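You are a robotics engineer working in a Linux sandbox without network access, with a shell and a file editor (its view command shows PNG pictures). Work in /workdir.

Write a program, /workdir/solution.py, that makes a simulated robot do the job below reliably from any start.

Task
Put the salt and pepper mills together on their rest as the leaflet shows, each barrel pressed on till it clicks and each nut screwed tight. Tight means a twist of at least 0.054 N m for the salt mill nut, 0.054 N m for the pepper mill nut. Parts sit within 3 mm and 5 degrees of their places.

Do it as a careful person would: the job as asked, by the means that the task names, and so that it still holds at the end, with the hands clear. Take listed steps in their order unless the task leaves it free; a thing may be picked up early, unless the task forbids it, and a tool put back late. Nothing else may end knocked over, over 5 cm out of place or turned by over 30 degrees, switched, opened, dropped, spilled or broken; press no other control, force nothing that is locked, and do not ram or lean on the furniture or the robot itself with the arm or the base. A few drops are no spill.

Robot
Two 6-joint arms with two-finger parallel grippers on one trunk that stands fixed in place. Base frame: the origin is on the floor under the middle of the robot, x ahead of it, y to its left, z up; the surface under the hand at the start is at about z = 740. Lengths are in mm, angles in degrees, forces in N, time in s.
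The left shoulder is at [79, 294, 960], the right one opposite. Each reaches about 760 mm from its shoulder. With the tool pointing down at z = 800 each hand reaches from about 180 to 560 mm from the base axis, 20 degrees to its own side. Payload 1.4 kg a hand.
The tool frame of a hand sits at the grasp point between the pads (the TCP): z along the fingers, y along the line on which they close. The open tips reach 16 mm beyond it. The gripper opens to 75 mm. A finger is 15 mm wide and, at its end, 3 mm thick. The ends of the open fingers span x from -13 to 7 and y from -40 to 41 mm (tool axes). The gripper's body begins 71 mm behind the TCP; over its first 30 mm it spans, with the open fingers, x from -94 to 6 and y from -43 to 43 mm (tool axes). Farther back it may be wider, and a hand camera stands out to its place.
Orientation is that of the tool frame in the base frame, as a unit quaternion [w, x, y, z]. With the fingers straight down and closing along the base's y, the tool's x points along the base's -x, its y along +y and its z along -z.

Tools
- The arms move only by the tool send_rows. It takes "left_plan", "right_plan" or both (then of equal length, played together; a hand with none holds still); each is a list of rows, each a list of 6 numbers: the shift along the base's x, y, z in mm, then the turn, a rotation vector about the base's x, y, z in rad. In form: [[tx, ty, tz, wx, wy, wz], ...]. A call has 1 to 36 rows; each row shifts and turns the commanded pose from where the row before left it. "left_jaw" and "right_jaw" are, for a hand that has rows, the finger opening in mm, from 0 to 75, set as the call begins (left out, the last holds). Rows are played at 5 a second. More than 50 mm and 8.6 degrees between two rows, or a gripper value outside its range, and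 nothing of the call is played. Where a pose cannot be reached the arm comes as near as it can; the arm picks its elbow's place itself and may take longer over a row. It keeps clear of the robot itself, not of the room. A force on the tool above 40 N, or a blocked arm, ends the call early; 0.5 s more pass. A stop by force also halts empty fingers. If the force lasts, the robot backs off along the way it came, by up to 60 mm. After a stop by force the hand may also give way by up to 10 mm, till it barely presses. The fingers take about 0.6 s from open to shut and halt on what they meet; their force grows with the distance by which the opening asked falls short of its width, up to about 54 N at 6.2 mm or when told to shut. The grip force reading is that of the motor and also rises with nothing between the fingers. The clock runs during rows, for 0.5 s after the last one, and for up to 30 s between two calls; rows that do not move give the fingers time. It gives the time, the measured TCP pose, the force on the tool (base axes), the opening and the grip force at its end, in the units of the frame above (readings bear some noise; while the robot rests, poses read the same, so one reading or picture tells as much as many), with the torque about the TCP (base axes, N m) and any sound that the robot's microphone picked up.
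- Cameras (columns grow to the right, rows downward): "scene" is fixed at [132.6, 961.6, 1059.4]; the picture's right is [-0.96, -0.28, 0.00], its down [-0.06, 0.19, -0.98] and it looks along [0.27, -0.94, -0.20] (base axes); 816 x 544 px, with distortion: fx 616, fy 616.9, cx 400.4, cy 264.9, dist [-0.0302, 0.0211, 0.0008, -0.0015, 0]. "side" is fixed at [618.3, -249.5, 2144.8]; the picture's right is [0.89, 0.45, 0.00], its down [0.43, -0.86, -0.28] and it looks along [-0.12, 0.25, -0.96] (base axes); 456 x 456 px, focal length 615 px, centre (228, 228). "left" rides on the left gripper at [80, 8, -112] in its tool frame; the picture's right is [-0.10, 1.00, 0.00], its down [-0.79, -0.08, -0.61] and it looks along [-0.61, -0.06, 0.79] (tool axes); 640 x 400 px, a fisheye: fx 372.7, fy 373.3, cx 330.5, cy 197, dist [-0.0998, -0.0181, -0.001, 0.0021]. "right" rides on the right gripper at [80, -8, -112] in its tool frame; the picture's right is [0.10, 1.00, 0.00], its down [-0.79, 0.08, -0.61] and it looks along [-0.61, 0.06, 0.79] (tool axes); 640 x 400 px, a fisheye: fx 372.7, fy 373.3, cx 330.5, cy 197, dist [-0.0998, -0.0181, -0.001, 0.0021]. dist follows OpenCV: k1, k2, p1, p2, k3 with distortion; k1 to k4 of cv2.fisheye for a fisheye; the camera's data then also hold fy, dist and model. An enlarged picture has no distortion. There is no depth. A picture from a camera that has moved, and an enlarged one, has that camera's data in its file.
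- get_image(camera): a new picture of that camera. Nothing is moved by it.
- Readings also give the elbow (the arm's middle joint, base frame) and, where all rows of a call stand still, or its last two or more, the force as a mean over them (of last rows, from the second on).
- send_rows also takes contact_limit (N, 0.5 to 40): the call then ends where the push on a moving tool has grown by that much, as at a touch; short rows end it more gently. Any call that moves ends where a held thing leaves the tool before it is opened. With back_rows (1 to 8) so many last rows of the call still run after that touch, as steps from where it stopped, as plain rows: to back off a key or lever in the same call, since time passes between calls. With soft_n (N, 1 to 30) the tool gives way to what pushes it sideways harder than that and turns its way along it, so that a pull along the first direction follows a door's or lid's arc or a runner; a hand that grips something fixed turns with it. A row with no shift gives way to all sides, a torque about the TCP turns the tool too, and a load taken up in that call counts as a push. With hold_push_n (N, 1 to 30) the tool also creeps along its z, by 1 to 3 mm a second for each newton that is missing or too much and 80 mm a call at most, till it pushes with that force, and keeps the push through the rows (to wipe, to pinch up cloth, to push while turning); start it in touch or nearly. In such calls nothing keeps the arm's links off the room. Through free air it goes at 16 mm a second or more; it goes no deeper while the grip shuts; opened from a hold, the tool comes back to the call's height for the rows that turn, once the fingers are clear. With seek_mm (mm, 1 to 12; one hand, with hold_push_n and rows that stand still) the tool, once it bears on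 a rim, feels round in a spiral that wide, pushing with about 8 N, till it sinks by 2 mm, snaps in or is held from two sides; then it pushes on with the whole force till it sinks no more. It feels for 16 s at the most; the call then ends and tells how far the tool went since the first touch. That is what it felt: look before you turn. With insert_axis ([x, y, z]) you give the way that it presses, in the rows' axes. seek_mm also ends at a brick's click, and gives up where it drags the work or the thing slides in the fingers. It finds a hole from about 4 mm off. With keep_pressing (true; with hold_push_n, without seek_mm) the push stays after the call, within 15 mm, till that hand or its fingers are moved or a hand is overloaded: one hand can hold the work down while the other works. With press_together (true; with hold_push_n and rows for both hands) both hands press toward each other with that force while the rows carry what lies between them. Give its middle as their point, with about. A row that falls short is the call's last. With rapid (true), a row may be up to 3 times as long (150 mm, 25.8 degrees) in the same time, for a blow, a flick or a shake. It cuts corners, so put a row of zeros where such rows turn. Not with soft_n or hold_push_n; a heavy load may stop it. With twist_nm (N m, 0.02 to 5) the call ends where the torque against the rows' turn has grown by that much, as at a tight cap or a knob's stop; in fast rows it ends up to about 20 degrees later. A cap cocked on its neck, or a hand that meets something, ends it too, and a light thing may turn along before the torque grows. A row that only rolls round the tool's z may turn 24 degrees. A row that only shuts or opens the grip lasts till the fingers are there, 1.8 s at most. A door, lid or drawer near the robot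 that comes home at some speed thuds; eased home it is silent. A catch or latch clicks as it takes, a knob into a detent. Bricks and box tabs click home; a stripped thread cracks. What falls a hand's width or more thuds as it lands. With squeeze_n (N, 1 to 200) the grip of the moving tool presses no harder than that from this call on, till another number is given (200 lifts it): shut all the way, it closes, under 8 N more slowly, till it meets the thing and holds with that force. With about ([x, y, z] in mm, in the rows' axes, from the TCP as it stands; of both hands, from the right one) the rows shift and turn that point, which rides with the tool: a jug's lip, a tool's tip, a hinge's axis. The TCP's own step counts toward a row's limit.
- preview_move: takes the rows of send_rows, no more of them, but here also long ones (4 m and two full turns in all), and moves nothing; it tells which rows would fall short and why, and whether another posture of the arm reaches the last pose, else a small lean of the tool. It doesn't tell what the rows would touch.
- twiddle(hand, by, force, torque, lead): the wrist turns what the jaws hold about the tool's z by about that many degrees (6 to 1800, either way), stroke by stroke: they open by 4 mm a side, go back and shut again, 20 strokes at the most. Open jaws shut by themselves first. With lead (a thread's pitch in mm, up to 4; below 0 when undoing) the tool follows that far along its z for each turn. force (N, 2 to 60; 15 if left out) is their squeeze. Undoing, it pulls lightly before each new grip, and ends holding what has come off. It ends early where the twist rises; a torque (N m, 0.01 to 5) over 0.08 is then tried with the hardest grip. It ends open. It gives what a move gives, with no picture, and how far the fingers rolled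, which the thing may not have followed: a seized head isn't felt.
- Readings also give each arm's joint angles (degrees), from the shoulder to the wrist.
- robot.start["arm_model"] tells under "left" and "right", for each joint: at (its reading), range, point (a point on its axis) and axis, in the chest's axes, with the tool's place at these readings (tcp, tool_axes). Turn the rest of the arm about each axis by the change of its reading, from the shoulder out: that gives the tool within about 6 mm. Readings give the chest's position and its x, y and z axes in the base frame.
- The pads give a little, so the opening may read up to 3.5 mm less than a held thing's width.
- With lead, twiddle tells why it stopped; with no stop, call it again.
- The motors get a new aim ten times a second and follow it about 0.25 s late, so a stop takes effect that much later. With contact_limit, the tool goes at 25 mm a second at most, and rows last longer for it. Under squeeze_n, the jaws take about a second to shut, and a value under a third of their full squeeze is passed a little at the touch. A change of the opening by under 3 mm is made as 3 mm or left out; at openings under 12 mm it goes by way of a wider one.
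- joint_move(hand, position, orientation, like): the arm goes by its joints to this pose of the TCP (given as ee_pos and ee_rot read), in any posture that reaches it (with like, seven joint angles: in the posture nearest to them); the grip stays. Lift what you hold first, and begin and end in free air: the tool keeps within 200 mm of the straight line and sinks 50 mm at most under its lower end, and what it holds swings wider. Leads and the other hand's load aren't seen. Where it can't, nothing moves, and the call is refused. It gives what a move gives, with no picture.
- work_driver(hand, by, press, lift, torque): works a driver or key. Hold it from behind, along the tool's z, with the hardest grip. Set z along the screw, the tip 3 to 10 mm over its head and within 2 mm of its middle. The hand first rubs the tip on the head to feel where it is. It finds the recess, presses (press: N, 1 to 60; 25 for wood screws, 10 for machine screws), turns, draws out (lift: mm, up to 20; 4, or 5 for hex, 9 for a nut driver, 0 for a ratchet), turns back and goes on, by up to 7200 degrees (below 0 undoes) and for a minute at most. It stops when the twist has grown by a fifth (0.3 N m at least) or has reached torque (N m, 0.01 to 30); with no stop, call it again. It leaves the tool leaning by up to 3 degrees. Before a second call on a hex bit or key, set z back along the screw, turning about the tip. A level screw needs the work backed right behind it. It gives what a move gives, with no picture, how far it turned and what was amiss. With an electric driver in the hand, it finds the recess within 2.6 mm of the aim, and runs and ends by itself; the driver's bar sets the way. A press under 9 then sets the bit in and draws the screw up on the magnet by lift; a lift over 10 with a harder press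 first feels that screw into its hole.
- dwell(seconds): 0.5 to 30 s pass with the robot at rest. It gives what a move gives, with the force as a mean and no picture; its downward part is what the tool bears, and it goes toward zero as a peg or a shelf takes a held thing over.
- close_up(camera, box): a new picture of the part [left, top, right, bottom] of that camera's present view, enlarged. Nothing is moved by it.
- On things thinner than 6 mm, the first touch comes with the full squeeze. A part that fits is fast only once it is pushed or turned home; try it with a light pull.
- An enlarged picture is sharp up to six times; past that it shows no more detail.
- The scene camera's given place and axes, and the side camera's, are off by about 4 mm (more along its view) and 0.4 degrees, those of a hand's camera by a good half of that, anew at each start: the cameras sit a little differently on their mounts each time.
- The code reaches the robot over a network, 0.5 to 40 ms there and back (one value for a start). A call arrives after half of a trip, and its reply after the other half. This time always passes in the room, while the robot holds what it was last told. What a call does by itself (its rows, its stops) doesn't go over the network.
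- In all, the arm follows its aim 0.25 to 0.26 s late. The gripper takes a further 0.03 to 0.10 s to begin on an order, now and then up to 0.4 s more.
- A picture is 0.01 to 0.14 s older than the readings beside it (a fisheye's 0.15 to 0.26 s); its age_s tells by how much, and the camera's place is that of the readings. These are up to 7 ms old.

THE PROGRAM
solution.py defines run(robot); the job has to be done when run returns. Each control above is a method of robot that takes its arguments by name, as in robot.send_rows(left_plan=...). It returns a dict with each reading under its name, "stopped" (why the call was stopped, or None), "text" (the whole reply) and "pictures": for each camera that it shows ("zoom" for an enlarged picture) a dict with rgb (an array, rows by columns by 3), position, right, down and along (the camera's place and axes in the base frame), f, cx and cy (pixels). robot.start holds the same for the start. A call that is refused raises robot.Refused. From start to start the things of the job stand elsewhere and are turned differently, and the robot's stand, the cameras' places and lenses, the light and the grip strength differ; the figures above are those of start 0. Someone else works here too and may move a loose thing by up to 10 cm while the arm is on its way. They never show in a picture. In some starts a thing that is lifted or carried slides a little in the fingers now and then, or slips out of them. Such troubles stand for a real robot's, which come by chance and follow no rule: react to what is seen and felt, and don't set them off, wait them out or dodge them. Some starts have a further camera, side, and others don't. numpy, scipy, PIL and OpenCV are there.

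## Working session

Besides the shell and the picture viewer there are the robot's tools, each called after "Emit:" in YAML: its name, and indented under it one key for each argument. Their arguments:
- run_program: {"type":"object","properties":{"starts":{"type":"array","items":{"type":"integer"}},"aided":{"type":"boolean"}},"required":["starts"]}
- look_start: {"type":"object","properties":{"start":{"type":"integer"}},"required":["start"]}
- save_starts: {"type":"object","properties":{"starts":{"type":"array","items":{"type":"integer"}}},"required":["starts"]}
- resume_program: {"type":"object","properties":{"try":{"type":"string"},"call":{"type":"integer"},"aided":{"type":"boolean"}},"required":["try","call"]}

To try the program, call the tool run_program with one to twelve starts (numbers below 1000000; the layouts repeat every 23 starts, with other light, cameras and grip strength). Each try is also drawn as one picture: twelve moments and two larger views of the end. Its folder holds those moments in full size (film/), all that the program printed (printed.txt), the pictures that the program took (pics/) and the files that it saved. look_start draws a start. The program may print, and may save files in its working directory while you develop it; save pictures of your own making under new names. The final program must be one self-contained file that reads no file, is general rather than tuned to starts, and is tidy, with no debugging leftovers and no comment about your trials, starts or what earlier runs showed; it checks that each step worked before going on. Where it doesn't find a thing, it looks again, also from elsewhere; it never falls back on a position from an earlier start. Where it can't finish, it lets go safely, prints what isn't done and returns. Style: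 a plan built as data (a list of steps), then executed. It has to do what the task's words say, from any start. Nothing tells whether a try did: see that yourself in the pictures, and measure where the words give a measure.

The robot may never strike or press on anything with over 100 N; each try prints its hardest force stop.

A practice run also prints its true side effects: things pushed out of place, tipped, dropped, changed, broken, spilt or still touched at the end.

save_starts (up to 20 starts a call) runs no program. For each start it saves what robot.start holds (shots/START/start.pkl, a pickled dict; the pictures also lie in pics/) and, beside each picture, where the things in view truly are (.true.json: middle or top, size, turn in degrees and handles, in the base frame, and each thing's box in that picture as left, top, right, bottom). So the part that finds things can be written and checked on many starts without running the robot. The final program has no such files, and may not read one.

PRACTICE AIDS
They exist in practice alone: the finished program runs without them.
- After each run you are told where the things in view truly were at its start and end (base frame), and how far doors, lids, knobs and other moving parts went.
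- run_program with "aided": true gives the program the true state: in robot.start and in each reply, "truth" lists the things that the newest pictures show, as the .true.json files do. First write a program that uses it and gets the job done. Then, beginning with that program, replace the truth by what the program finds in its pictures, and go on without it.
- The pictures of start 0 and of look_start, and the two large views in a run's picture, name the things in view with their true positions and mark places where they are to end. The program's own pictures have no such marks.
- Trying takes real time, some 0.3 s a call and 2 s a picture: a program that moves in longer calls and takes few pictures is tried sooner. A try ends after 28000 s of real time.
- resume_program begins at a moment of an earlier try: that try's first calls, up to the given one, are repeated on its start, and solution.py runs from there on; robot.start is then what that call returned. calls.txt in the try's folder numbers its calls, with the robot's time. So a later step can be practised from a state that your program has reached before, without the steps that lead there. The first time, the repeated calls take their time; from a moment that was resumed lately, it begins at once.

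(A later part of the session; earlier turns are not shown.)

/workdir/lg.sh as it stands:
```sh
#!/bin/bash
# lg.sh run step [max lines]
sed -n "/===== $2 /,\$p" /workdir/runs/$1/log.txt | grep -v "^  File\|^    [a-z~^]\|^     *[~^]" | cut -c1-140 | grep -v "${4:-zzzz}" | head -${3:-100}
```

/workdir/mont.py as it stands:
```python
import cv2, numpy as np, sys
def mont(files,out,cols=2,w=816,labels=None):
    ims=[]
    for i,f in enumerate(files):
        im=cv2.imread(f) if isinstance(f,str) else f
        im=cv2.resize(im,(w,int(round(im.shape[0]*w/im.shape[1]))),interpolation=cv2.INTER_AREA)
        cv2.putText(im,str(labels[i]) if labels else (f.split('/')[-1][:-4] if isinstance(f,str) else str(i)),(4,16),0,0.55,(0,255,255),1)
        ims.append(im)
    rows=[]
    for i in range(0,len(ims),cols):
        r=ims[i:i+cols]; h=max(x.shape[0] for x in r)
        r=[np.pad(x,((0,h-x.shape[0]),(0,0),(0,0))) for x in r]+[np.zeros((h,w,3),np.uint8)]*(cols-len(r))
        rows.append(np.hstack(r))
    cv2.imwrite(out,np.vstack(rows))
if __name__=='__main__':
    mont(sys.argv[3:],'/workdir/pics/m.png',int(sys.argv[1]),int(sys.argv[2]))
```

```bash
cd /workdir; ./lg.sh 018_start0 8 30; ./lg.sh 018_start10 7 150 "see rest"
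```

```text
[284] ===== 8 fit the pepper mill's ring clock 342 real 791 cpu 51
[284] PLAN ring at [717.3 -99.5 751. ] right pitch 51 bearing 200 pick 5.4 total 7.1 stops 0
[286] v87 r see ring 0.21 s9 n166 d[15.2  5.4  1.8  0.8 -0.1] MOVED
[286] Traceback (most recent call last):
<run_path>.Trouble: the ring is not where it should be

[226] ===== 7 fit the salt mill's ring clock 260 real 593 cpu 50
[226] PLAN ring at [523.1  46.8 751. ] right pitch 51 bearing 220 pick 3.0 total 6.4 stops 0
[228] v77 r see ring 0.83 s17 n158 d[-3.   2.2 -2.2 -0.   0.1] 
[228]     key 116.5 now 116.5 peak 32 next 8 world 118.0
[230] v78 r see ring 0.75 s2 n164 d[-0.6  0.3  0.7 -0.2 -0.1] 
[230]     key 115.5 now 115.5 peak 27 next 17 world 118.2
[233] grip ring 32.7 force [0.2 0.2 0.7] pads on part [-0.3 -0.2 18.7]
[235] v79 r see ring 0.79 s5 n122 d[-0.1  0.   1.2 -0.  -0.4] 
[235]     key 115.5 now 115.5 peak 22 next 18 world 118.1
[237] v80 r see ring 0.67 s3 n115 d[-0.6 -1.1  0.1 -0.1  0.2] 
[237]     key 115.5 now 33.0 peak 15 next 14 world -160.3
[237] v80 r see shaft 0.64 s9 n126 d[-1.5 -2.1 -0.8  0.1 -0. ] 
[237] line_up miss [1.4 1.  6.5] turn [-0.7  0.6  0.2]
[238]   lower 158.5 miss [-1.2 -0.  -1.3] F [ 0.7 -0.9  0.6]
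[239]   lower 153.5 miss [-0.5  0.2  0.2] F [ 1.6 -1.2  0.4]
[240]   lower 148.5 miss [ 0.5 -0.6 -0.7] F [-0.3 -0.3  0.3]
[241]   lower 143.5 miss [ 0.7 -0.9  0.4] F [-0.2  1.4 -0.7]
[242]   lower 141.0 miss [ 0.2  0.2 -0.1] F [0.2 0.  0. ]
[243]   lower 138.5 miss [-0.3  0.5 -0. ] F [ 0.6 -0.7  0.2]
[244]   lower 136.0 miss [-1.   0.5 -0.4] F [ 2.  -0.8 -0.4]
[245]   lower 136.0 miss [-0.7  0.3 -0.3] F [-0.1 -0.1 -0.3]
[246]   lower 133.5 miss [-0.1 -0.6 -0.5] F [-0.2 -0.1  0. ]
[247]   lower 131.0 miss [ 0.6 -0.7 -0.6] F [ 0.   1.5 -0.8]
[248]   lower 128.5 miss [-0.  -0.7 -0.6] F [ 0.  -0.2  0.4]
[249]   lower 126.0 miss [ 0.3 -0.7 -0.1] F [-0.5  0.3  0.3]
[250]   lower 123.5 miss [-0.1 -0.8 -0.3] F [-0.5  0.2  0.7]
[251]   lower 121.0 miss [ 0.2 -0.8 -0.1] F [ 0.1  0.2 -0.1]
[252]   lower 118.5 miss [-0.2 -1.2 -0.8] F [-0.1  0.8  0.1]
[253]   lower 33.0 miss [-0.5 -0.9 -0.5] F [-0.6 -0.5 -0.7]
[254]   lower 30.5 miss [-0.5 -0.5 -0.6] F [-2.4  0.9 -0.2]
[255]   lower 28.0 miss [ 0.1 -0.3 -0.1] F [0.4 0.2 0.1]
[256]   lower 25.5 miss [-0.4 -0.3 -0.5] F [-0.9 -0.6  0. ]
[257]   lower 23.0 miss [0.4 0.6 0.1] F [ 0.2 -2.1  0.5]
[258]   lower 20.5 miss [ 0.2  0.6 -0. ] F [-0.2 -0.5  1.2]
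[259] v81 r see ring 0.81 s0 n106 d[-0.1 -0.2  0.   0.1  0.1] 
[259]     key 115.5 now 115.0 peak 22 next 17 world -160.1
[259] v81 r see foot 0.57 s12 n303 d[-0.4  0.2 -0.4  0.3 -0.2] 
[259]     key 112.5 now 112.0 peak 28 next 6 world -160.5
[259] line_up miss [1.4 2.4 0.7] turn [ 0.4 -0.4  0.3]
[261] v82 r see ring 0.78 s0 n102 d[-0.1 -0.2  0.   0.   0.1] 
[261]     key 115.0 now 115.0 peak 18 next 17 world -160.6
[261] v82 r see foot 0.49 s1 n298 d[-1.1 -0.6  0.6  0.   0.1] MOVED
[261]     key 112.5 now 112.5 peak 29 next 6 world -160.5
[261] line_up miss [ 0.1  1.8 -1.2] turn [ 0.3 -0.1 -0.1]
[262]   lower 17.3 miss [-0.3  0.4 -0.2] F [-1.1 -0.5 -0.4]
[263]   lower 14.8 miss [-0.9 -0.5 -1.5] F [-0.9 -0.4  0.6]
[264]   lower 12.3 miss [ 0.3 -0.5 -0.4] F [-0.2  0.6  0.1]
[265]   lower 9.8 miss [ 0.2 -0.2 -0.3] F [ 1.1 -0.8  0.6]
[266]   lower 7.3 miss [ 0.2 -0.1  0. ] F [ 0.6 -1.2  0.7]
[267]   lower 4.8 miss [ 0.2 -0.2 -0.3] F [ 0.4 -0.6  0. ]
[268]   lower 2.3 miss [1.2 0.7 0.8] F [-1.1 -0.8  1.3]
[269]   lower -0.2 miss [1.5 1.2 2.7] F [-3.5 -3.7  6.3]
[269] met 2.5295726097774605
[273] v83 r see ring 0.81 s5 n97 d[ 1.   0.   0.  -0.2 -0.1] 
[273]     key 115.0 now 95.0 peak 3 next 2 world -160.4
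[273] SEATED salt ring [-0.2  0.   0.4] tilt 0.3
[274] ===== 8 fit the pepper mill's ring clock 314 real 706 cpu 52
[274] PLAN ring at [622.5 -93.3 751. ] right pitch 51 bearing 320 pick 4.1 total 6.8 stops 0
[276] v84 r see ring 0.74 s10 n157 d[-2.4  0.1 -1.8  0.3  0.2] 
[276]     key 93.0 now 93.0 peak 31 next 14 world 92.5
[278] v85 r see ring 0.76 s1 n98 d[ 1.5  1.9 -0.1  0.3 -0.2] MOVED
[278]     key 92.5 now 92.5 peak 29 next 26 world 92.0
[281] grip ring 33.0 force [-0.6 -0.4  0.5] pads on part [ 0.   1.1 21.1]
[283] v86 r see ring 0.70 s2 n45 d[ 0.3  0.1 -0.4  0.  -0.1] 
[283]     key 92.5 now 68.0 peak 35 next 33 world 92.0
[285] v87 r see ring 0.84 s1 n137 d[-2.8  0.5  0.2  0.1  0.1] MOVED
[285]     key 92.0 now 91.0 peak 32 next 29 world 31.7
[285] v87 r see shaft 0.67 s9 n126 d[-2.1 -0.1 -1.7  0.3  0.2] 
[285] line_up miss [-3.7  2.   2.7] turn [-0.1  0.9  1.6]
[287] v88 r see ring 0.78 s0 n122 d[-0.3  0.1  0.   0.   0. ] 
[287]     key 91.0 now 89.5 peak 31 next 27 world 30.7
[287] v88 r see shaft 0.66 s0 n127 d[-0.6  0.6  0.5  0.5  0.6] MOVED
[287] line_up miss [-3.2  2.5  0.5] turn [0.3 0.4 0.7]
[289] v89 r see ring 0.78 s0 n131 d[-0.1  0.   0.  -0.  -0. ] 
[289]     key 90.0 now 89.5 peak 32 next 27 world 29.0
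[289] v89 r see shaft 0.63 s2 n129 d[-0.5 -0.3  0.3  0.   0. ] 
[289] line_up miss [-0.7  1.4 -1.2] turn [ 0.1 -0.1 -1. ]
[290]   lower 150.8 miss [ 0.6 -0.3  1.2] F [ 0.7  2.4 -0.4]
[291]   lower 145.8 miss [-0.1 -0.9 -0.5] F [ 0.   0.8 -0.2]
[292]   lower 140.8 miss [ 0.2 -0.8  1.3] F [-0.9 -0.9 -1.2]
[293]   lower 138.3 miss [-0.2 -0.2 -0.4] F [ 1.1  0.9 -0.1]
[294]   lower 135.8 miss [0.5 0.1 0.9] F [-0.4 -0.2 -1.2]
[295]   lower 133.3 miss [-1.  -0.3  0.2] F [ 0.9 -0.2 -0.3]
[296]   lower 130.8 miss [-0.7 -0.2  1. ] F [-0.6  0.  -0.5]
[297]   lower 128.3 miss [-0.6 -0.2  0.2] F [-0.5 -0.1  0. ]
[298]   lower 125.8 miss [-0.5 -0.1  1.2] F [ 0.   0.7 -0.2]
[299]   lower 123.3 miss [0.1 0.3 0.7] F [-0.2 -0.3 -1.7]
[300]   lower 120.8 miss [-0.3 -0.2  0.3] F [ 0.3 -0.4 -0.2]
[301]   lower 118.3 miss [-0.1  0.1  1.2] F [-0.9  0.4 -1.5]
[302]   lower 115.8 miss [-0.4  0.2  0.6] F [ 0.  -0.4  0.2]
[303]   lower 33.0 miss [-0.  -0.4  0.4] F [-0.6 -0.9  0.1]
[304]   lower 30.5 miss [ 0.1 -0.   0.6] F [-0.1  0.4  0.2]
[305]   lower 28.0 miss [ 0.5  0.3 -0.2] F [-0.5 -0.4  0. ]
[306]   lower 25.5 miss [0.5 0.2 0.8] F [-0.6  0.4 -0.4]
[307]   lower 23.0 miss [ 0.1 -0.2  0.5] F [ 0.5  0.4 -0.9]
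[308]   lower 20.5 miss [0.6 0.2 0.2] F [ 0.7  0.2 -1.2]
[309] v90 r see ring 0.80 s0 n134 d[-0.1  0.1  0.1  0.  -0.2] 
[309]     key 90.0 now 90.0 peak 31 next 25 world 30.1
[309] v90 r see foot 0.64 s2 n318 d[ 0.9  0.9  0.  -0.2 -0.2] MOVED
[309]     key 84.5 now 84.0 peak 32 next 9 world 30.0
[309] line_up miss [ 0.6 -0.8  0.1] turn [-0.1  0.2  0.1]
[310]   lower 16.1 miss [ 0.1  0.6 -0.3] F [0.2 0.5 0.3]
[311]   lower 13.6 miss [-0.1  0.4 -0. ] F [0.2 0.1 1.2]
[312]   lower 11.1 miss [-0.2  0.1  0. ] F [ 0.8 -0.5 -0.6]
[313]   lower 8.6 miss [-0.2  0.  -0.2] F [-0.8 -0.2  0.6]
[314]   lower 6.1 miss [-0.2 -0.1 -0.1] F [ 0.5 -0.9 -0.8]
[315]   lower 3.6 miss [ 0.1 -0.1  0.1] F [ 1.   0.6 -0.1]
[316]   lower 1.1 miss [ 0.  -0.   0.1] F [ 0.2 -0.5 -0.7]
[317]   lower -1.4 miss [0.9 0.4 1.7] F [-0.6 -0.8  0.2]
[318]   lower -3.9 miss [1.1 0.2 4. ] F [-3.8 -1.   5.4]
[318] met 0.009759740810522999
[322] v91 r see ring 0.79 s1 n101 d[ 0.2  0.3  0.  -0.   0.1] 
[322]     key 90.0 now 154.5 peak 7 next 4 world 29.4
[322] SEATED pepper ring [0.8 0.9 0.4] tilt 0.5
[323] ===== 9 fit the salt mill's sleeve clock 366 real 806 cpu 55
[323] PLAN sleeve at [ 490.8 -303.2  751.1] right pitch -21 bearing 300 pick 0.2 total 0.5 stops 0
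[325] v92 r see sleeve 0.87 s4 n231 d[ 1.1  0.8  1.1 -0.1  0.2] 
[327] v93 r see sleeve 0.82 s1 n232 d[-0.2  0.1  0.5  0.   0.6] 
[335] grip sleeve 13.9 force [ 0.4 -0.1 -0.1] pads on part [ 0.7  0.6 15.6]
[337] v94 r see sleeve 0.75 s1 n182 d[-0.1 -0.   1.  -0.2  0.2] 
[340] v95 r see sleeve 0.89 s1 n185 d[ 0.1 -0.3  1.1 -0.4 -0.1] 
[340] v95 r see shaft 0.57 s14 n360 d[ 1.1  0.2  0.5 -0.1  0.4] 
[340] line_up miss [-2.3  2.4 10.8] turn [ 1.  -0.5  0. ]
[342] v96 r see sleeve 0.85 s1 n180 d[ 0.1 -0.2  0.8 -0.3 -0. ] 
[342] v96 r see shaft 0.65 s1 n338 d[ 0.4  0.1  0.4  0.2 -0.2] 
[342] line_up miss [-2.   1.2  1.1] turn [ 0.3  0.2 -0. ]
[343]   lower 143.1 miss [-0.4  0.4  0.1] F [1.1 1.2 0.2]
[344]   lower 138.1 miss [-0.4  0.4  0.6] F [-1.  -1.3 -0.7]
[345]   lower 133.1 miss [0.1 0.6 0.6] F [0.3 0.7 0.3]
[346]   lower 130.6 miss [-0.   0.4  0.6] F [ 0.   0.4 -0.6]
[347]   lower 128.1 miss [-0.1 -0.   0.3] F [ 1.  -0.4  0. ]
[348]   lower 125.6 miss [-0.4 -0.8  0.9] F [-0.2  0.4  0.1]
[349]   lower 123.1 miss [ 0.8 -0.3  1.1] F [0.3 0.1 0.7]
[350]   lower 120.6 miss [ 0.6 -0.6  0.1] F [ 0.  -0.2  0.5]
[351]   lower 118.1 miss [ 0.4 -0.9  0.8] F [-0.6 -0.7  1.2]
[352]   lower 115.6 miss [ 0.6 -0.7  0.3] F [0.7 0.2 0.4]
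[353]   lower 113.1 miss [ 0.6 -0.6  0.5] F [ 0.2 -0.2  0.1]
[354]   lower 110.6 miss [ 0.5 -0.7  0.6] F [ 0.2 -0.3 -0.5]
[355]   lower 108.1 miss [ 0.9 -0.5  0.6] F [ 1.2  1.4 -0.4]
[356]   lower 21.5 miss [ 1.1 -0.3  0.7] F [ 0.3 -0.5  0.5]
[357]   lower 19.0 miss [ 0.5 -0.9  0.4] F [ 0.8 -0.5  1.5]
[358]   lower 16.5 miss [ 0.6 -1.   0.7] F [-1.5 -0.5  0.3]
[359]   lower 14.0 miss [ 1.  -0.5  1. ] F [0.9 0.5 0. ]
[360]   lower 11.5 miss [ 0.5 -0.4  0.6] F [-0.3 -1.1  0.6]
[361]   lower 9.0 miss [ 0.6 -0.5  0.5] F [-0.3 -0.8  1.2]
[361] met 9.470433365179701
[365] v97 r see sleeve 0.80 s9 n172 d[ 0.2  0.2  3.1 -0.4 -0.1] 
[365] SEATED salt sleeve [0.1 1.1 0.7] tilt 0.4
[366] ===== 10 fit the pepper mill's sleeve clock 418 real 906 cpu 57
[366] PLAN sleeve at [ 601.4 -520.2  751. ] right pitch 45 bearing 340 pick 0.6 total 2.1 stops 0
```

```bash
cd /workdir; python3 -c "
from mont import mont
mont(['runs/018_start0/v/087.jpg']+['runs/018_start10/v/%03d.jpg'%k for k in (79,80,81,85,86,87,90)],'pics/a.png',4,500)"
```

```text
(no output)
```

View /workdir/pics/a.png

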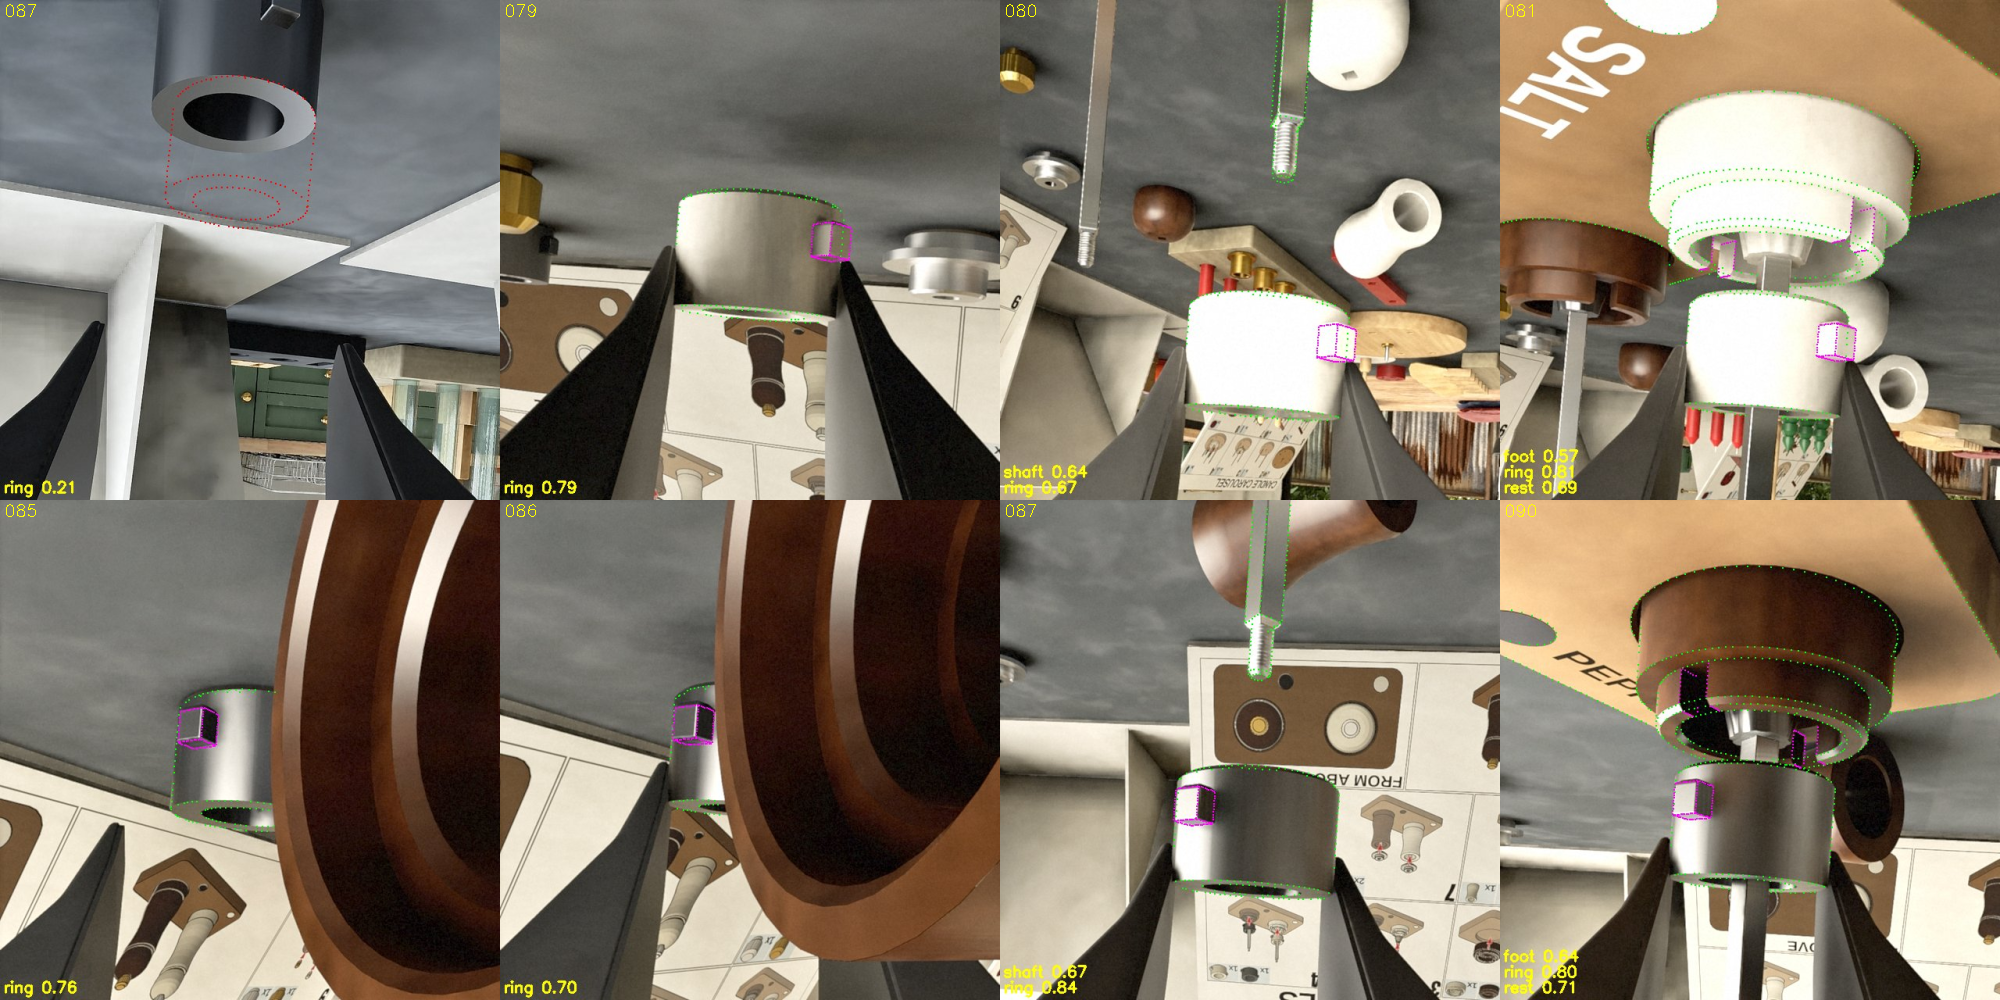

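```bash
cd /workdir; wc -l m/*.py; cat m/a_geometry.py m/b_shapes.py
```

```text
  187 m/a_geometry.py
  283 m/b_shapes.py
  234 m/c_vision.py
  178 m/d_belief.py
  112 m/e_arm.py
  250 m/f_scene.py
  238 m/g_planner.py
  306 m/h_job.py
 1788 total
"""Put the salt and pepper mills together on their rest.

The hand cameras find the parts by fitting edge models to enlarged pictures. The same fits calibrate
the soft arms as they work. The job is a list of steps; each is planned, done and then checked by eye.
Lengths are in mm, forces in N and angles in rad unless a name says otherwise.
"""
import itertools
import re
from collections import namedtuple

import cv2
import numpy as np
from scipy.linalg import block_diag
from scipy.ndimage import gaussian_filter1d
from scipy.spatial import ConvexHull, cKDTree
from scipy.spatial.distance import cdist
from scipy.spatial.transform import Rotation

DEG = np.pi / 180
TABLE = 740.0
UP = np.array([0.0, 0.0, 1.0])


class Trouble(Exception):
    """A move or a check did not come out as planned."""


# ---------------------------------------------------------------- rigid motions

def unit(v):
    return v / (np.linalg.norm(v, axis=-1, keepdims=True) + 1e-12)


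def wrap(angle, period=2 * np.pi):
    return (angle + period / 2) % period - period / 2


def spin(axis, angle):
    """Poses that turn about a coordinate axis, one for each angle."""
    angle = np.asarray(angle, float)
    i, j = (axis + 1) % 3, (axis + 2) % 3
    out = np.zeros(angle.shape + (4, 4))
    out[..., axis, axis] = out[..., 3, 3] = 1
    out[..., i, i] = out[..., j, j] = np.cos(angle)
    out[..., j, i] = np.sin(angle)
    out[..., i, j] = -np.sin(angle)
    return out


def shift(x=0.0, y=0.0, z=0.0):
    """Poses that shift, one for each set of distances."""
    x, y, z = np.broadcast_arrays(x, y, z)
    out = np.zeros(x.shape + (4, 4)) + np.eye(4)
    out[..., 0, 3], out[..., 1, 3], out[..., 2, 3] = x, y, z
    return out


def pose(position, rotation):
    out = np.eye(4)
    out[:3, :3], out[:3, 3] = rotation, position
    return out


def inverse(T):
    out = np.array(T)
    out[..., :3, :3] = np.swapaxes(T[..., :3, :3], -1, -2)
    out[..., :3, 3] = -np.einsum('...ji,...j->...i', T[..., :3, :3], T[..., :3, 3])
    return out


def carry(T, points):
    """The points as moved by each pose."""
    return points @ np.swapaxes(T[..., :3, :3], -1, -2) + T[..., None, :3, 3]


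def from_twist(x):
    return pose(x[:3], cv2.Rodrigues(np.array(x[3:], float))[0])


def to_twist(T):
    return np.r_[T[:3, 3], Rotation.from_matrix(T[:3, :3]).as_rotvec()]


def adjoint(T):
    """Takes a small twist from the frame T to the frame that T is given in."""
    out = np.zeros((6, 6))
    out[:3, :3] = out[3:, 3:] = T[:3, :3]
    out[:3, 3:] = np.cross(T[:3, 3], T[:3, :3].T).T
    return out


def between(A, B, part):
    """The pose that lies this part of the way from A to B."""
    return A @ from_twist(to_twist(inverse(A) @ B) * part)


def aligned(T, axis):
    """T, turned about its origin by the least angle that puts its z along the axis."""
    turn = np.cross(T[:3, 2], axis)
    turn = unit(turn) * np.arctan2(np.linalg.norm(turn), T[:3, 2] @ axis)
    return pose(T[:3, 3], cv2.Rodrigues(turn)[0] @ T[:3, :3])


def tilt(T):
    return np.arccos(np.clip(T[2, 2], -1, 1))


def heading(T):
    return np.arctan2(T[1, 0], T[0, 0])


def tool_turn(yaw, pitch):
    """The tool pointing down, then leant by pitch toward the direction yaw."""
    return spin(2, yaw) @ spin(1, np.pi - pitch)


# ---------------------------------------------------------------- the arms' build

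SIDES = {'left': -1, 'right': 1}
JOINT_LOW = np.array([-148, -88, 2, -88, 2, -118]) * DEG
JOINT_HIGH = np.array([173, 118, 175, 88, 178, 118]) * DEG
STIFFNESS = np.array([80, 80, 80, 11, 10, 10]) * 1000.0
UPPER_ARM, FOREARM, WRIST, HAND = 264.0, np.array([-60.0, 0, 245]), 74.0, np.array([44.0, 0, 166.5])
MASSES = (0, 1.47, 1.0, 0.47, 0.4, 0.6)


def shoulder(side):
    return np.array([60.0, -300.0 * SIDES[side], 960.0])


def links(side, q):
    """The frames of the six joints and of the tool, for each set of joint angles."""
    m = SIDES[side]
    frames = [shift(*shoulder(side)) @ spin(2, m * q[..., 0])]
    frames.append(frames[-1] @ shift(x=20) @ spin(1, q[..., 1]))
    frames.append(frames[-1] @ shift(z=UPPER_ARM) @ spin(1, q[..., 2]))
    frames.append(frames[-1] @ shift(*FOREARM) @ spin(1, q[..., 3]))
    frames.append(frames[-1] @ shift(z=WRIST) @ spin(0, m * (q[..., 4] - np.pi / 2)))
    frames.append(frames[-1] @ spin(2, m * q[..., 5]))
    frames.append(frames[-1] @ shift(*HAND))
    return frames


def forward(side, q):
    return links(side, q)[-1]


def joint_twists(side, q):
    """One column for each joint: the twist, in base axes about the origin, that a turn of it gives."""
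    m = SIDES[side]
    frames = links(side, q)
    axes = np.array([s * F[:3, k] for F, k, s in zip(frames, (2, 1, 1, 1, 0, 2), (m, 1, 1, 1, m, m))])
    return np.r_[np.cross([F[:3, 3] for F in frames[:6]], axes).T, axes.T]


def jacobian(side, q):
    """One column for each joint: the shift of the TCP and the turn of the tool, in base axes."""
    return adjoint(shift(*-forward(side, q)[:3, 3])) @ joint_twists(side, q)


def gravity_torques(side, q):
    at = [F[:3, 3] for F in links(side, q)]
    centres = [at[0], (at[1] + at[2]) / 2, (at[2] + at[3]) / 2, 0.3 * at[3] + 0.7 * at[4], at[4],
               carry(forward(side, q), np.array([[-38.0, 0, -100]]))[0]]
    twists = joint_twists(side, q)
    rise = twists[2] + np.cross(twists[3:].T[None], np.array(centres)[:, None])[..., 2]
    return -9.81e-3 * (np.tril(rise) * np.array(MASSES)[:, None]).sum(0)


def joints_for(side, T):
    """Joint angles for each tool pose, and the room that they leave: below 0 it is out of reach."""
    m = SIDES[side]
    wrist = T[..., :3, 3] - T[..., :3, :3] @ HAND - shoulder(side)
    swing = np.arctan2(wrist[..., 1], wrist[..., 0])
    L = spin(2, -swing) @ T
    nod = np.arctan2(L[..., 0, 2], L[..., 2, 2]) % (2 * np.pi)
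    out = np.hypot(wrist[..., 0], wrist[..., 1]) - 20 - WRIST * np.sin(nod)
    high = wrist[..., 2] - WRIST * np.cos(nod)
    length = np.linalg.norm(FOREARM)
    cosine = (out ** 2 + high ** 2 - UPPER_ARM ** 2 - length ** 2) / (2 * UPPER_ARM * length)
    bend = np.arccos(np.clip(cosine, -1, 1))
    q2 = np.arctan2(out, high) - np.arctan2(length * np.sin(bend), UPPER_ARM + length * np.cos(bend))
    q3 = bend + np.arctan2(-FOREARM[0], FOREARM[2])
    q = np.stack([m * swing, q2, q3, nod - q2 - q3, np.pi / 2 - m * np.arcsin(np.clip(L[..., 1, 2], -1, 1)),
                  m * np.arctan2(L[..., 1, 0], L[..., 1, 1])], -1)
    room = np.minimum(q - JOINT_LOW, JOINT_HIGH - q).min(-1)
    return q, np.minimum(room, np.where(cosine < 1, bend - 8 * DEG, -1))
from a_geometry import *


# ---------------------------------------------------------------- shapes of the things

Edges = namedtuple('Edges', 'points tangents')


def pick_edges(edges, chosen):
    return Edges(edges.points[chosen], edges.tangents[chosen])


def join_edges(parts):
    return Edges(*(np.concatenate(field) for field in zip(*parts)))


def moved_edges(T, edges):
    return Edges(carry(T, edges.points), edges.tangents @ np.swapaxes(T[..., :3, :3], -1, -2))


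def polyline(corners, step=1.0):
    """Edge samples along straight lines from corner to corner."""
    parts = []
    for a, b in itertools.pairwise(np.array(corners, float)):
        count = max(1, round(np.linalg.norm(b - a) / step))
        parts.append(Edges(a + (b - a) * ((np.arange(count) + 0.5) / count)[:, None], np.tile(unit(b - a), (count, 1))))
    return join_edges(parts)


def arc(centre, radius, step, start=0.0, sweep=2 * np.pi):
    count = max(3, round(radius * sweep / step))
    a = start + sweep * (np.arange(count) + 0.5) / count
    return Edges(centre + radius * np.c_[np.cos(a), np.sin(a), 0 * a], np.c_[-np.sin(a), np.cos(a), 0 * a])


def grid(*axes):
    return np.stack(np.meshgrid(*axes, indexing='ij'), -1).reshape(-1, len(axes))


def box_corners(low, high):
    return grid(*zip(low, high)).astype(float)


def box_edges(low, high, eye, step=1.0):
    """The edges of a box that border on a face turned to the eye."""
    parts = []
    for a, b in itertools.combinations(box_corners(low, high), 2):
        shared = a == b
        if shared.sum() == 2 and (shared & np.where(a == low, eye < a, eye > a)).any():
            parts.append(polyline([a, b], step))
    return join_edges(parts)


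def evened(edges, eye, centre, step):
    """One sample at the most for each small cell of the view from the eye."""
    cells = np.round(unit(edges.points - eye) * np.linalg.norm(eye - centre) / step) @ [1, 4e3, 16e6]
    return pick_edges(edges, np.sort(np.unique(cells, return_index=True)[1]))


class Hull:
    """The convex hull of some corners."""

    def __init__(self, corners):
        self.corners = np.array(corners, float)
        self.planes = np.unique(np.round(ConvexHull(corners).equations, 4), axis=0)

    def distance(self, points):
        return (points @ self.planes[:, :3].T + self.planes[:, 3]).max(-1)

    def hides(self, eye, points, grow=-0.1):
        slope = (points - eye) @ self.planes[:, :3].T
        slope[np.abs(slope) < 1e-9] = 1e-9
        cut = (grow - self.planes[:, :3] @ eye - self.planes[:, 3]) / slope
        return np.where(slope < 0, cut, 0).max(1) < np.where(slope > 0, cut, 1).min(1).clip(None, 1)


class Block(Hull):
    """A box with the lines that mark it out in a picture; they repeat every period round its z."""
    round = False
    key_period = None

    def __init__(self, low, high, lines, period):
        super().__init__(box_corners(low, high))
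        self.lines, self.period = join_edges(lines), period
        self.centre, self.restings = self.corners.mean(0), [np.eye(4)]
        self.skin = grid(*(np.linspace(a, b, round((b - a) / 10) + 1) for a, b in zip(low[:2], high[:2])), high[2:])

    def edges(self, eye, key=None):
        return self.lines


class Lathe:
    """A turned part, given by its section as (radius, height) corners, counter-clockwise.

    A keyed part also has features that repeat every key_period round its axis; key(eye) gives their edges.
    The bands (radius, bottom, top) are the cylinders that the hand has to keep clear of.
    """
    round = True

    def __init__(self, section, key=None, key_period=None, bands=None):
        self.section = np.array(section, float)
        self.key, self.key_period = key, key_period
        self.radius, self.height = self.section.max(0)
        self.bands = bands or [(self.radius, 0, self.height)]
        self.corners = box_corners((-self.radius, -self.radius, 0), (self.radius, self.radius, self.height))
        self.centre = self.corners.mean(0)
        self.sides = np.roll(self.section, -1, 0) - self.section
        self.normals = unit(self.sides[:, ::-1] * [1, -1])
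        self.sharp = (self.normals * np.roll(self.normals, 1, 0)).sum(1) < 0.85
        self.step = min(1.3, self.radius / 12)
        self.side_of, self.part_of = self._spread(np.linalg.norm(self.sides, axis=1) / self.step)
        self.corner_of, turn = self._spread(self.section[:, 0] * 2 * np.pi / self.step)
        self.angle_of = 2 * np.pi * turn
        self.solid = np.zeros((int(self.height * 10) + 21, int(self.radius * 10) + 11), np.uint8)
        cv2.fillPoly(self.solid, [np.round((self.section + [0, 1]) * 10).astype(np.int32)], 1)
        self.solid = cv2.erode(self.solid, np.ones((3, 3), np.uint8))
        self.skin = np.concatenate([arc((0, 0, z), radius, 9).points for radius, bottom, top in self.bands
                                    for z in np.linspace(bottom, top, int((top - bottom) / 9) + 2)])
        self.restings = self._restings()

    def _restings(self):
        """The ways in which it can lie on a level top, upright first."""
        heights, radii = np.nonzero(self.solid)
        balance = np.array([0, np.average(heights, weights=radii) / 10 - 1])
        hull, poses = ConvexHull(np.r_[self.section, self.section * [-1, 1]]), []
        for (a, b), (out, up, offset) in zip(hull.points[hull.simplices], hull.equations):
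            if out > -1e-6 and (balance - a) @ (b - a) > 0 > (balance - b) @ (b - a):
                poses.append(shift(z=-offset) @ spin(1, np.arctan2(abs(out), -up)))
        return [shift(x=-carry(T, self.centre[None])[0, 0]) @ T for T in sorted(poses, key=tilt)]

    @staticmethod
    def _spread(counts):
        counts = np.ceil(counts).astype(int)
        return np.repeat(np.arange(len(counts)), counts), np.concatenate([(np.arange(n) + 0.5) / max(n, 1) for n in counts])

    def hides(self, eye, points):
        ray = unit(eye - points)
        a = np.maximum((ray[:, :2] ** 2).sum(1), 1e-6)
        b = (ray[:, :2] * points[:, :2]).sum(1) / a
        half = np.sqrt(np.maximum(b ** 2 - ((points[:, :2] ** 2).sum(1) - self.radius ** 2) / a, 0))
        ends = np.sort((np.array([0, self.height]) - points[:, 2:]) / (ray[:, 2:] + 1e-9), axis=1)
        first, last = np.maximum(np.maximum(-b - half, ends[:, 0]), 0.5), np.minimum(-b + half, ends[:, 1])
        X = points[:, None] + ray[:, None] * (first[:, None] + (last - first)[:, None] * np.linspace(0, 1, 24) ** 1.5)[..., None]
        rows = np.clip(X[..., 2] * 10 + 10.5, 0, self.solid.shape[0] - 1).astype(int)
        columns = np.minimum(np.hypot(X[..., 0], X[..., 1]) * 10 + 0.5, self.solid.shape[1] - 1).astype(int)
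        return (last > first) & self.solid[rows, columns].any(1)

    def turned_edges(self, eye):
        """The outline and the creases of the turned body, hidden or not."""
        out, bearing = np.hypot(eye[0], eye[1]), np.arctan2(eye[1], eye[0])
        at = self.section[self.side_of] + self.sides[self.side_of] * self.part_of[:, None]
        normal = self.normals[self.side_of]
        cosine = (at[:, 0] * normal[:, 0] - normal[:, 1] * (eye[2] - at[:, 1])) / (normal[:, 0] * out + 1e-9)
        grazed = (np.abs(cosine) < 1) & (normal[:, 0] > 0)
        along = unit(self.sides[self.side_of[grazed]])
        parts = []
        for sign in (1, -1):
            a = bearing + sign * np.arccos(cosine[grazed])
            parts.append(Edges(*(np.c_[v[:, 0] * np.cos(a), v[:, 0] * np.sin(a), v[:, 1]] for v in (at[grazed], along))))
        at = self.section[self.corner_of]
        to_eye = np.c_[out * np.cos(self.angle_of - bearing) - at[:, 0], eye[2] - at[:, 1]]
        after, before = ((to_eye * self.normals[self.corner_of - k]).sum(1) > 0 for k in (0, 1))
        shown = (after != before) | (self.sharp[self.corner_of] & after)
        at, a = at[shown], self.angle_of[shown]
        parts.append(Edges(np.c_[at[:, 0] * np.cos(a), at[:, 0] * np.sin(a), at[:, 1]], np.c_[-np.sin(a), np.cos(a), 0 * a]))
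        return join_edges(parts)

    def edges(self, eye, key=None):
        edges = self.turned_edges(eye)
        return evened(pick_edges(edges, ~self.hides(eye, edges.points)), eye, self.centre, self.step)

    def key_edges(self, eye, angle):
        turns = spin(2, angle + np.arange(0, 2 * np.pi - 0.01, self.key_period))
        return join_edges([moved_edges(T, self.key(self, eye @ T[:3, :3])) for T in turns])

    def distance(self, points):
        out, best = np.hypot(points[..., 0], points[..., 1]), np.inf
        for radius, bottom, top in self.bands:
            a, b = out - radius, np.maximum(bottom - points[..., 2], points[..., 2] - top)
            best = np.minimum(best, np.hypot(np.maximum(a, 0), np.maximum(b, 0)) + np.minimum(np.maximum(a, b), 0))
        return best


class Shaft(Lathe):
    """The shaft: turned at both ends, with a square bar between them."""

    def edges(self, eye, key=None):
        edges = super().edges(eye)
        if key is None:
            return edges
        z = edges.points[:, 2]
        return join_edges([pick_edges(edges, (z < BAR_BOTTOM - 0.1) | (z > BAR_TOP + 0.1)), self.key_edges(eye, key)])


def slot_edges(shape, eye):
    """The walls of a slot in the foot's spigot, and the side of the bridge below it."""
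    parts = [polyline([(BRIDGE, -10, BRIDGE_TOP), (BRIDGE, 10, BRIDGE_TOP)], 1.0)]
    for y in (-SLOT / 2, SLOT / 2):
        parts.append(polyline([(18, y, 28), (21.3, y, 28)], 0.4))
        if eye[1] * y < y * y:
            parts.append(polyline([(17, y, 20), (22.3, y, 20)], 0.8))
        for x in (17, 22.3):
            if eye[1] * y < y * y or (eye[0] > x) == (x > 20):
                parts.append(polyline([(x, y, 20), (x, y, 27)], 0.8))
    edges = join_edges(parts)
    return pick_edges(edges, ~shape.hides(eye, edges.points + 6 * unit(eye - edges.points)))


def lug_edges(shape, eye):
    edges = box_edges((16.9, -LUG / 2, LUG_BOTTOM), (LUG_OUT, LUG / 2, LUG_TOP), eye, 0.5)
    return pick_edges(edges, ~shape.hides(eye, edges.points))


def square_hole_edges(shape, eye):
    return polyline([(SQUARE / 2, -SQUARE / 2, 36), (SQUARE / 2, SQUARE / 2, 36)], 0.4)


def bar_edges(shape, eye):
    a = BAR / 2
    edges = join_edges([polyline([(a, a, BAR_BOTTOM), (a, a, BAR_TOP)], 1.1), polyline([(a, -a, BAR_TOP), (a, a, BAR_TOP)], 1.1)])
    return pick_edges(edges, np.full(len(edges.points), eye[0] > a or eye[1] > a))


def rounded_rectangle(a, b, z, radius):
    lines = []
    for k, (x, y) in enumerate(((1, 1), (-1, 1), (-1, -1), (1, -1))):
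        lines.append(arc((x * (a - radius), y * (b - radius), z), radius, 2.0, k * np.pi / 2, np.pi / 2))
        ends = [(x * a, radius - b, z), (x * a, b - radius, z)] if x == y else [(radius - a, y * b, z), (a - radius, y * b, z)]
        lines.append(polyline(ends, 2.0))
    return lines


def rest_lines():
    """The rest's outline, its two recesses and the dot beside each."""
    circles = [arc((x + dx, y, 20), radius, 2.0) for x in (-50, 50) for dx, y, radius in ((0, 9.5, 28.15), (-28, -36, 8))]
    return rounded_rectangle(100, 52, 20, 12.4) + circles


def finger_lines():
    """The outline of the open fingertips as the hand's camera sees it."""
    corners = (((5.2, 37.5, 12.7), (-6.6, 37.5, 11.7), (-27.1, 37.5, -15.7)),
               ((5.55, 40.23, 13.5), (5.9, 41.83, 3.3), (6.5, 44.37, -13.7)), ((5.2, 37.7, 12.7), (5.2, 38.9, 12.7)))
    return [polyline(np.array(line) * (1, sign, 1), step) for sign in (-1, 1) for line, step in zip(corners, (1, 1, 0.2))]


SLOT, LUG, LUG_BOTTOM, LUG_TOP, LUG_OUT, SQUARE = 6.8, 5.8, 5.2, 11.3, 21.5, 6.4
BRIDGE, BRIDGE_TOP, BAR, BAR_BOTTOM, BAR_TOP = 8.6, 4.0, 5.85, 25.5, 138.0
SHAPES = {
    'rest': Block((-100, -52, 0), (100, 52, 20), rest_lines(), 2 * np.pi),
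    'holder': Block((-62, -26, 0), (62, 26, 18), rounded_rectangle(62, 26, 18, 5), np.pi),
    'fingers': Block((-28, -45, -16), (7, 45, 16), finger_lines(), 2 * np.pi),
    'foot': Lathe([(3.2, 0), (26.2, 0), (27, 0.8), (27, 20), (22.5, 20), (22.5, 27), (21.5, 28), (18.25, 28), (17.25, 27),
                   (17.25, 16), (13, 16), (13, 4), (4.3, 4), (3.2, 3)], slot_edges, np.pi, [(27, 0, 20), (22.5, 20, 28)]),
    'shaft': Shaft([(0, 0), (2.2, 0), (3, 0.8), (3, 3.6), (11.4, 3.6), (11.4, 8), (6.35, BAR_BOTTOM), (3.6, BAR_BOTTOM), (3.6, BAR_TOP),
                    (2.4, BAR_TOP), (2.4, 149.3), (1.7, 150), (0, 150)], bar_edges, np.pi / 2, [(11.4, 4, 26), (4.2, 0, 150)]),
    'ring': Lathe([(13, 0), (16.2, 0), (17, 0.8), (17, 22), (10.5, 22), (10.5, 14), (12.3, 0.8)], lug_edges, np.pi,
                  [(17, 0, 22), (LUG_OUT, LUG_BOTTOM, LUG_TOP)]),
    'sleeve': Lathe([(5.5, 0), (7.5, 0), (7.5, 22), (5.5, 22), (4.5, 21), (4.5, 1)]),
    'barrel': Lathe([(23.8, 0), (27, 0), (27, 12), (25.8, 20), (24, 28), (22.9, 36), (22.2, 44), (22.05, 52), (22.5, 60),
                     (23.4, 68), (24.8, 76), (25.5, 81), (25, 84), (16, 84), (16, 60), (17.3, 10), (23.8, 10)],
                    bands=[(27, 0, 24), (24, 24, 72), (25.5, 72, 84)]),
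    'collar': Lathe([(6, 0), (14.2, 0), (15, 0.8), (15, 7), (21, 7), (21, 10), (12, 10), (12, 18), (11, 19), (4.5, 19),
                     (4.5, 1.5)], bands=[(21, 0, 10), (12, 10, 19)]),
    'head': Lathe([(0, 0), (24, 0), (25.2, 3), (25.7, 7), (25.9, 12), (26, 17), (25.35, 22), (23.9, 26), (21.55, 29),
                   (18.8, 32), (11, 34.7), (6, 35.7), (0, 36)], square_hole_edges, np.pi / 2),
    'nut': Lathe([(0, 0), (7.3, 0), (7.3, 3), (9.8, 5), (9.8, 15), (7, 18), (0, 18)]),
}

# How each part is handled. seat: its height over the floor of the recess. entries: the heights above the seat
# at which it enters another thing. slides: the height from which it slides home by itself. grip: the height
# on the part at which it is taken. width: its width there.
Handling = namedtuple('Handling', 'seat entries slides grip width')
PARTS = {
    'foot': Handling(0, [(7, 'rest')], 3, 17.5, 54),
    'shaft': Handling(0.7, [(12, 'foot')], 2.5, 72, 6),
    'ring': Handling(16, [(135, 'shaft'), (12, 'foot')], 4.3, 20.5, 34),
    'sleeve': Handling(26.2, [(125, 'shaft')], 14, 15, 15),
    'barrel': Handling(20, [(131, 'shaft'), (8, 'foot')], 5.5, 46, 46),
    'collar': Handling(97, [(54, 'shaft'), (7, 'barrel')], 3.5, 20, 24),
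    'head': Handling(107, [(44, 'shaft')], 5, 14, 52),
    'nut': Handling(143, [(8, 'shaft')], 7, 12, 19.6),
}
HOVER = 40
```

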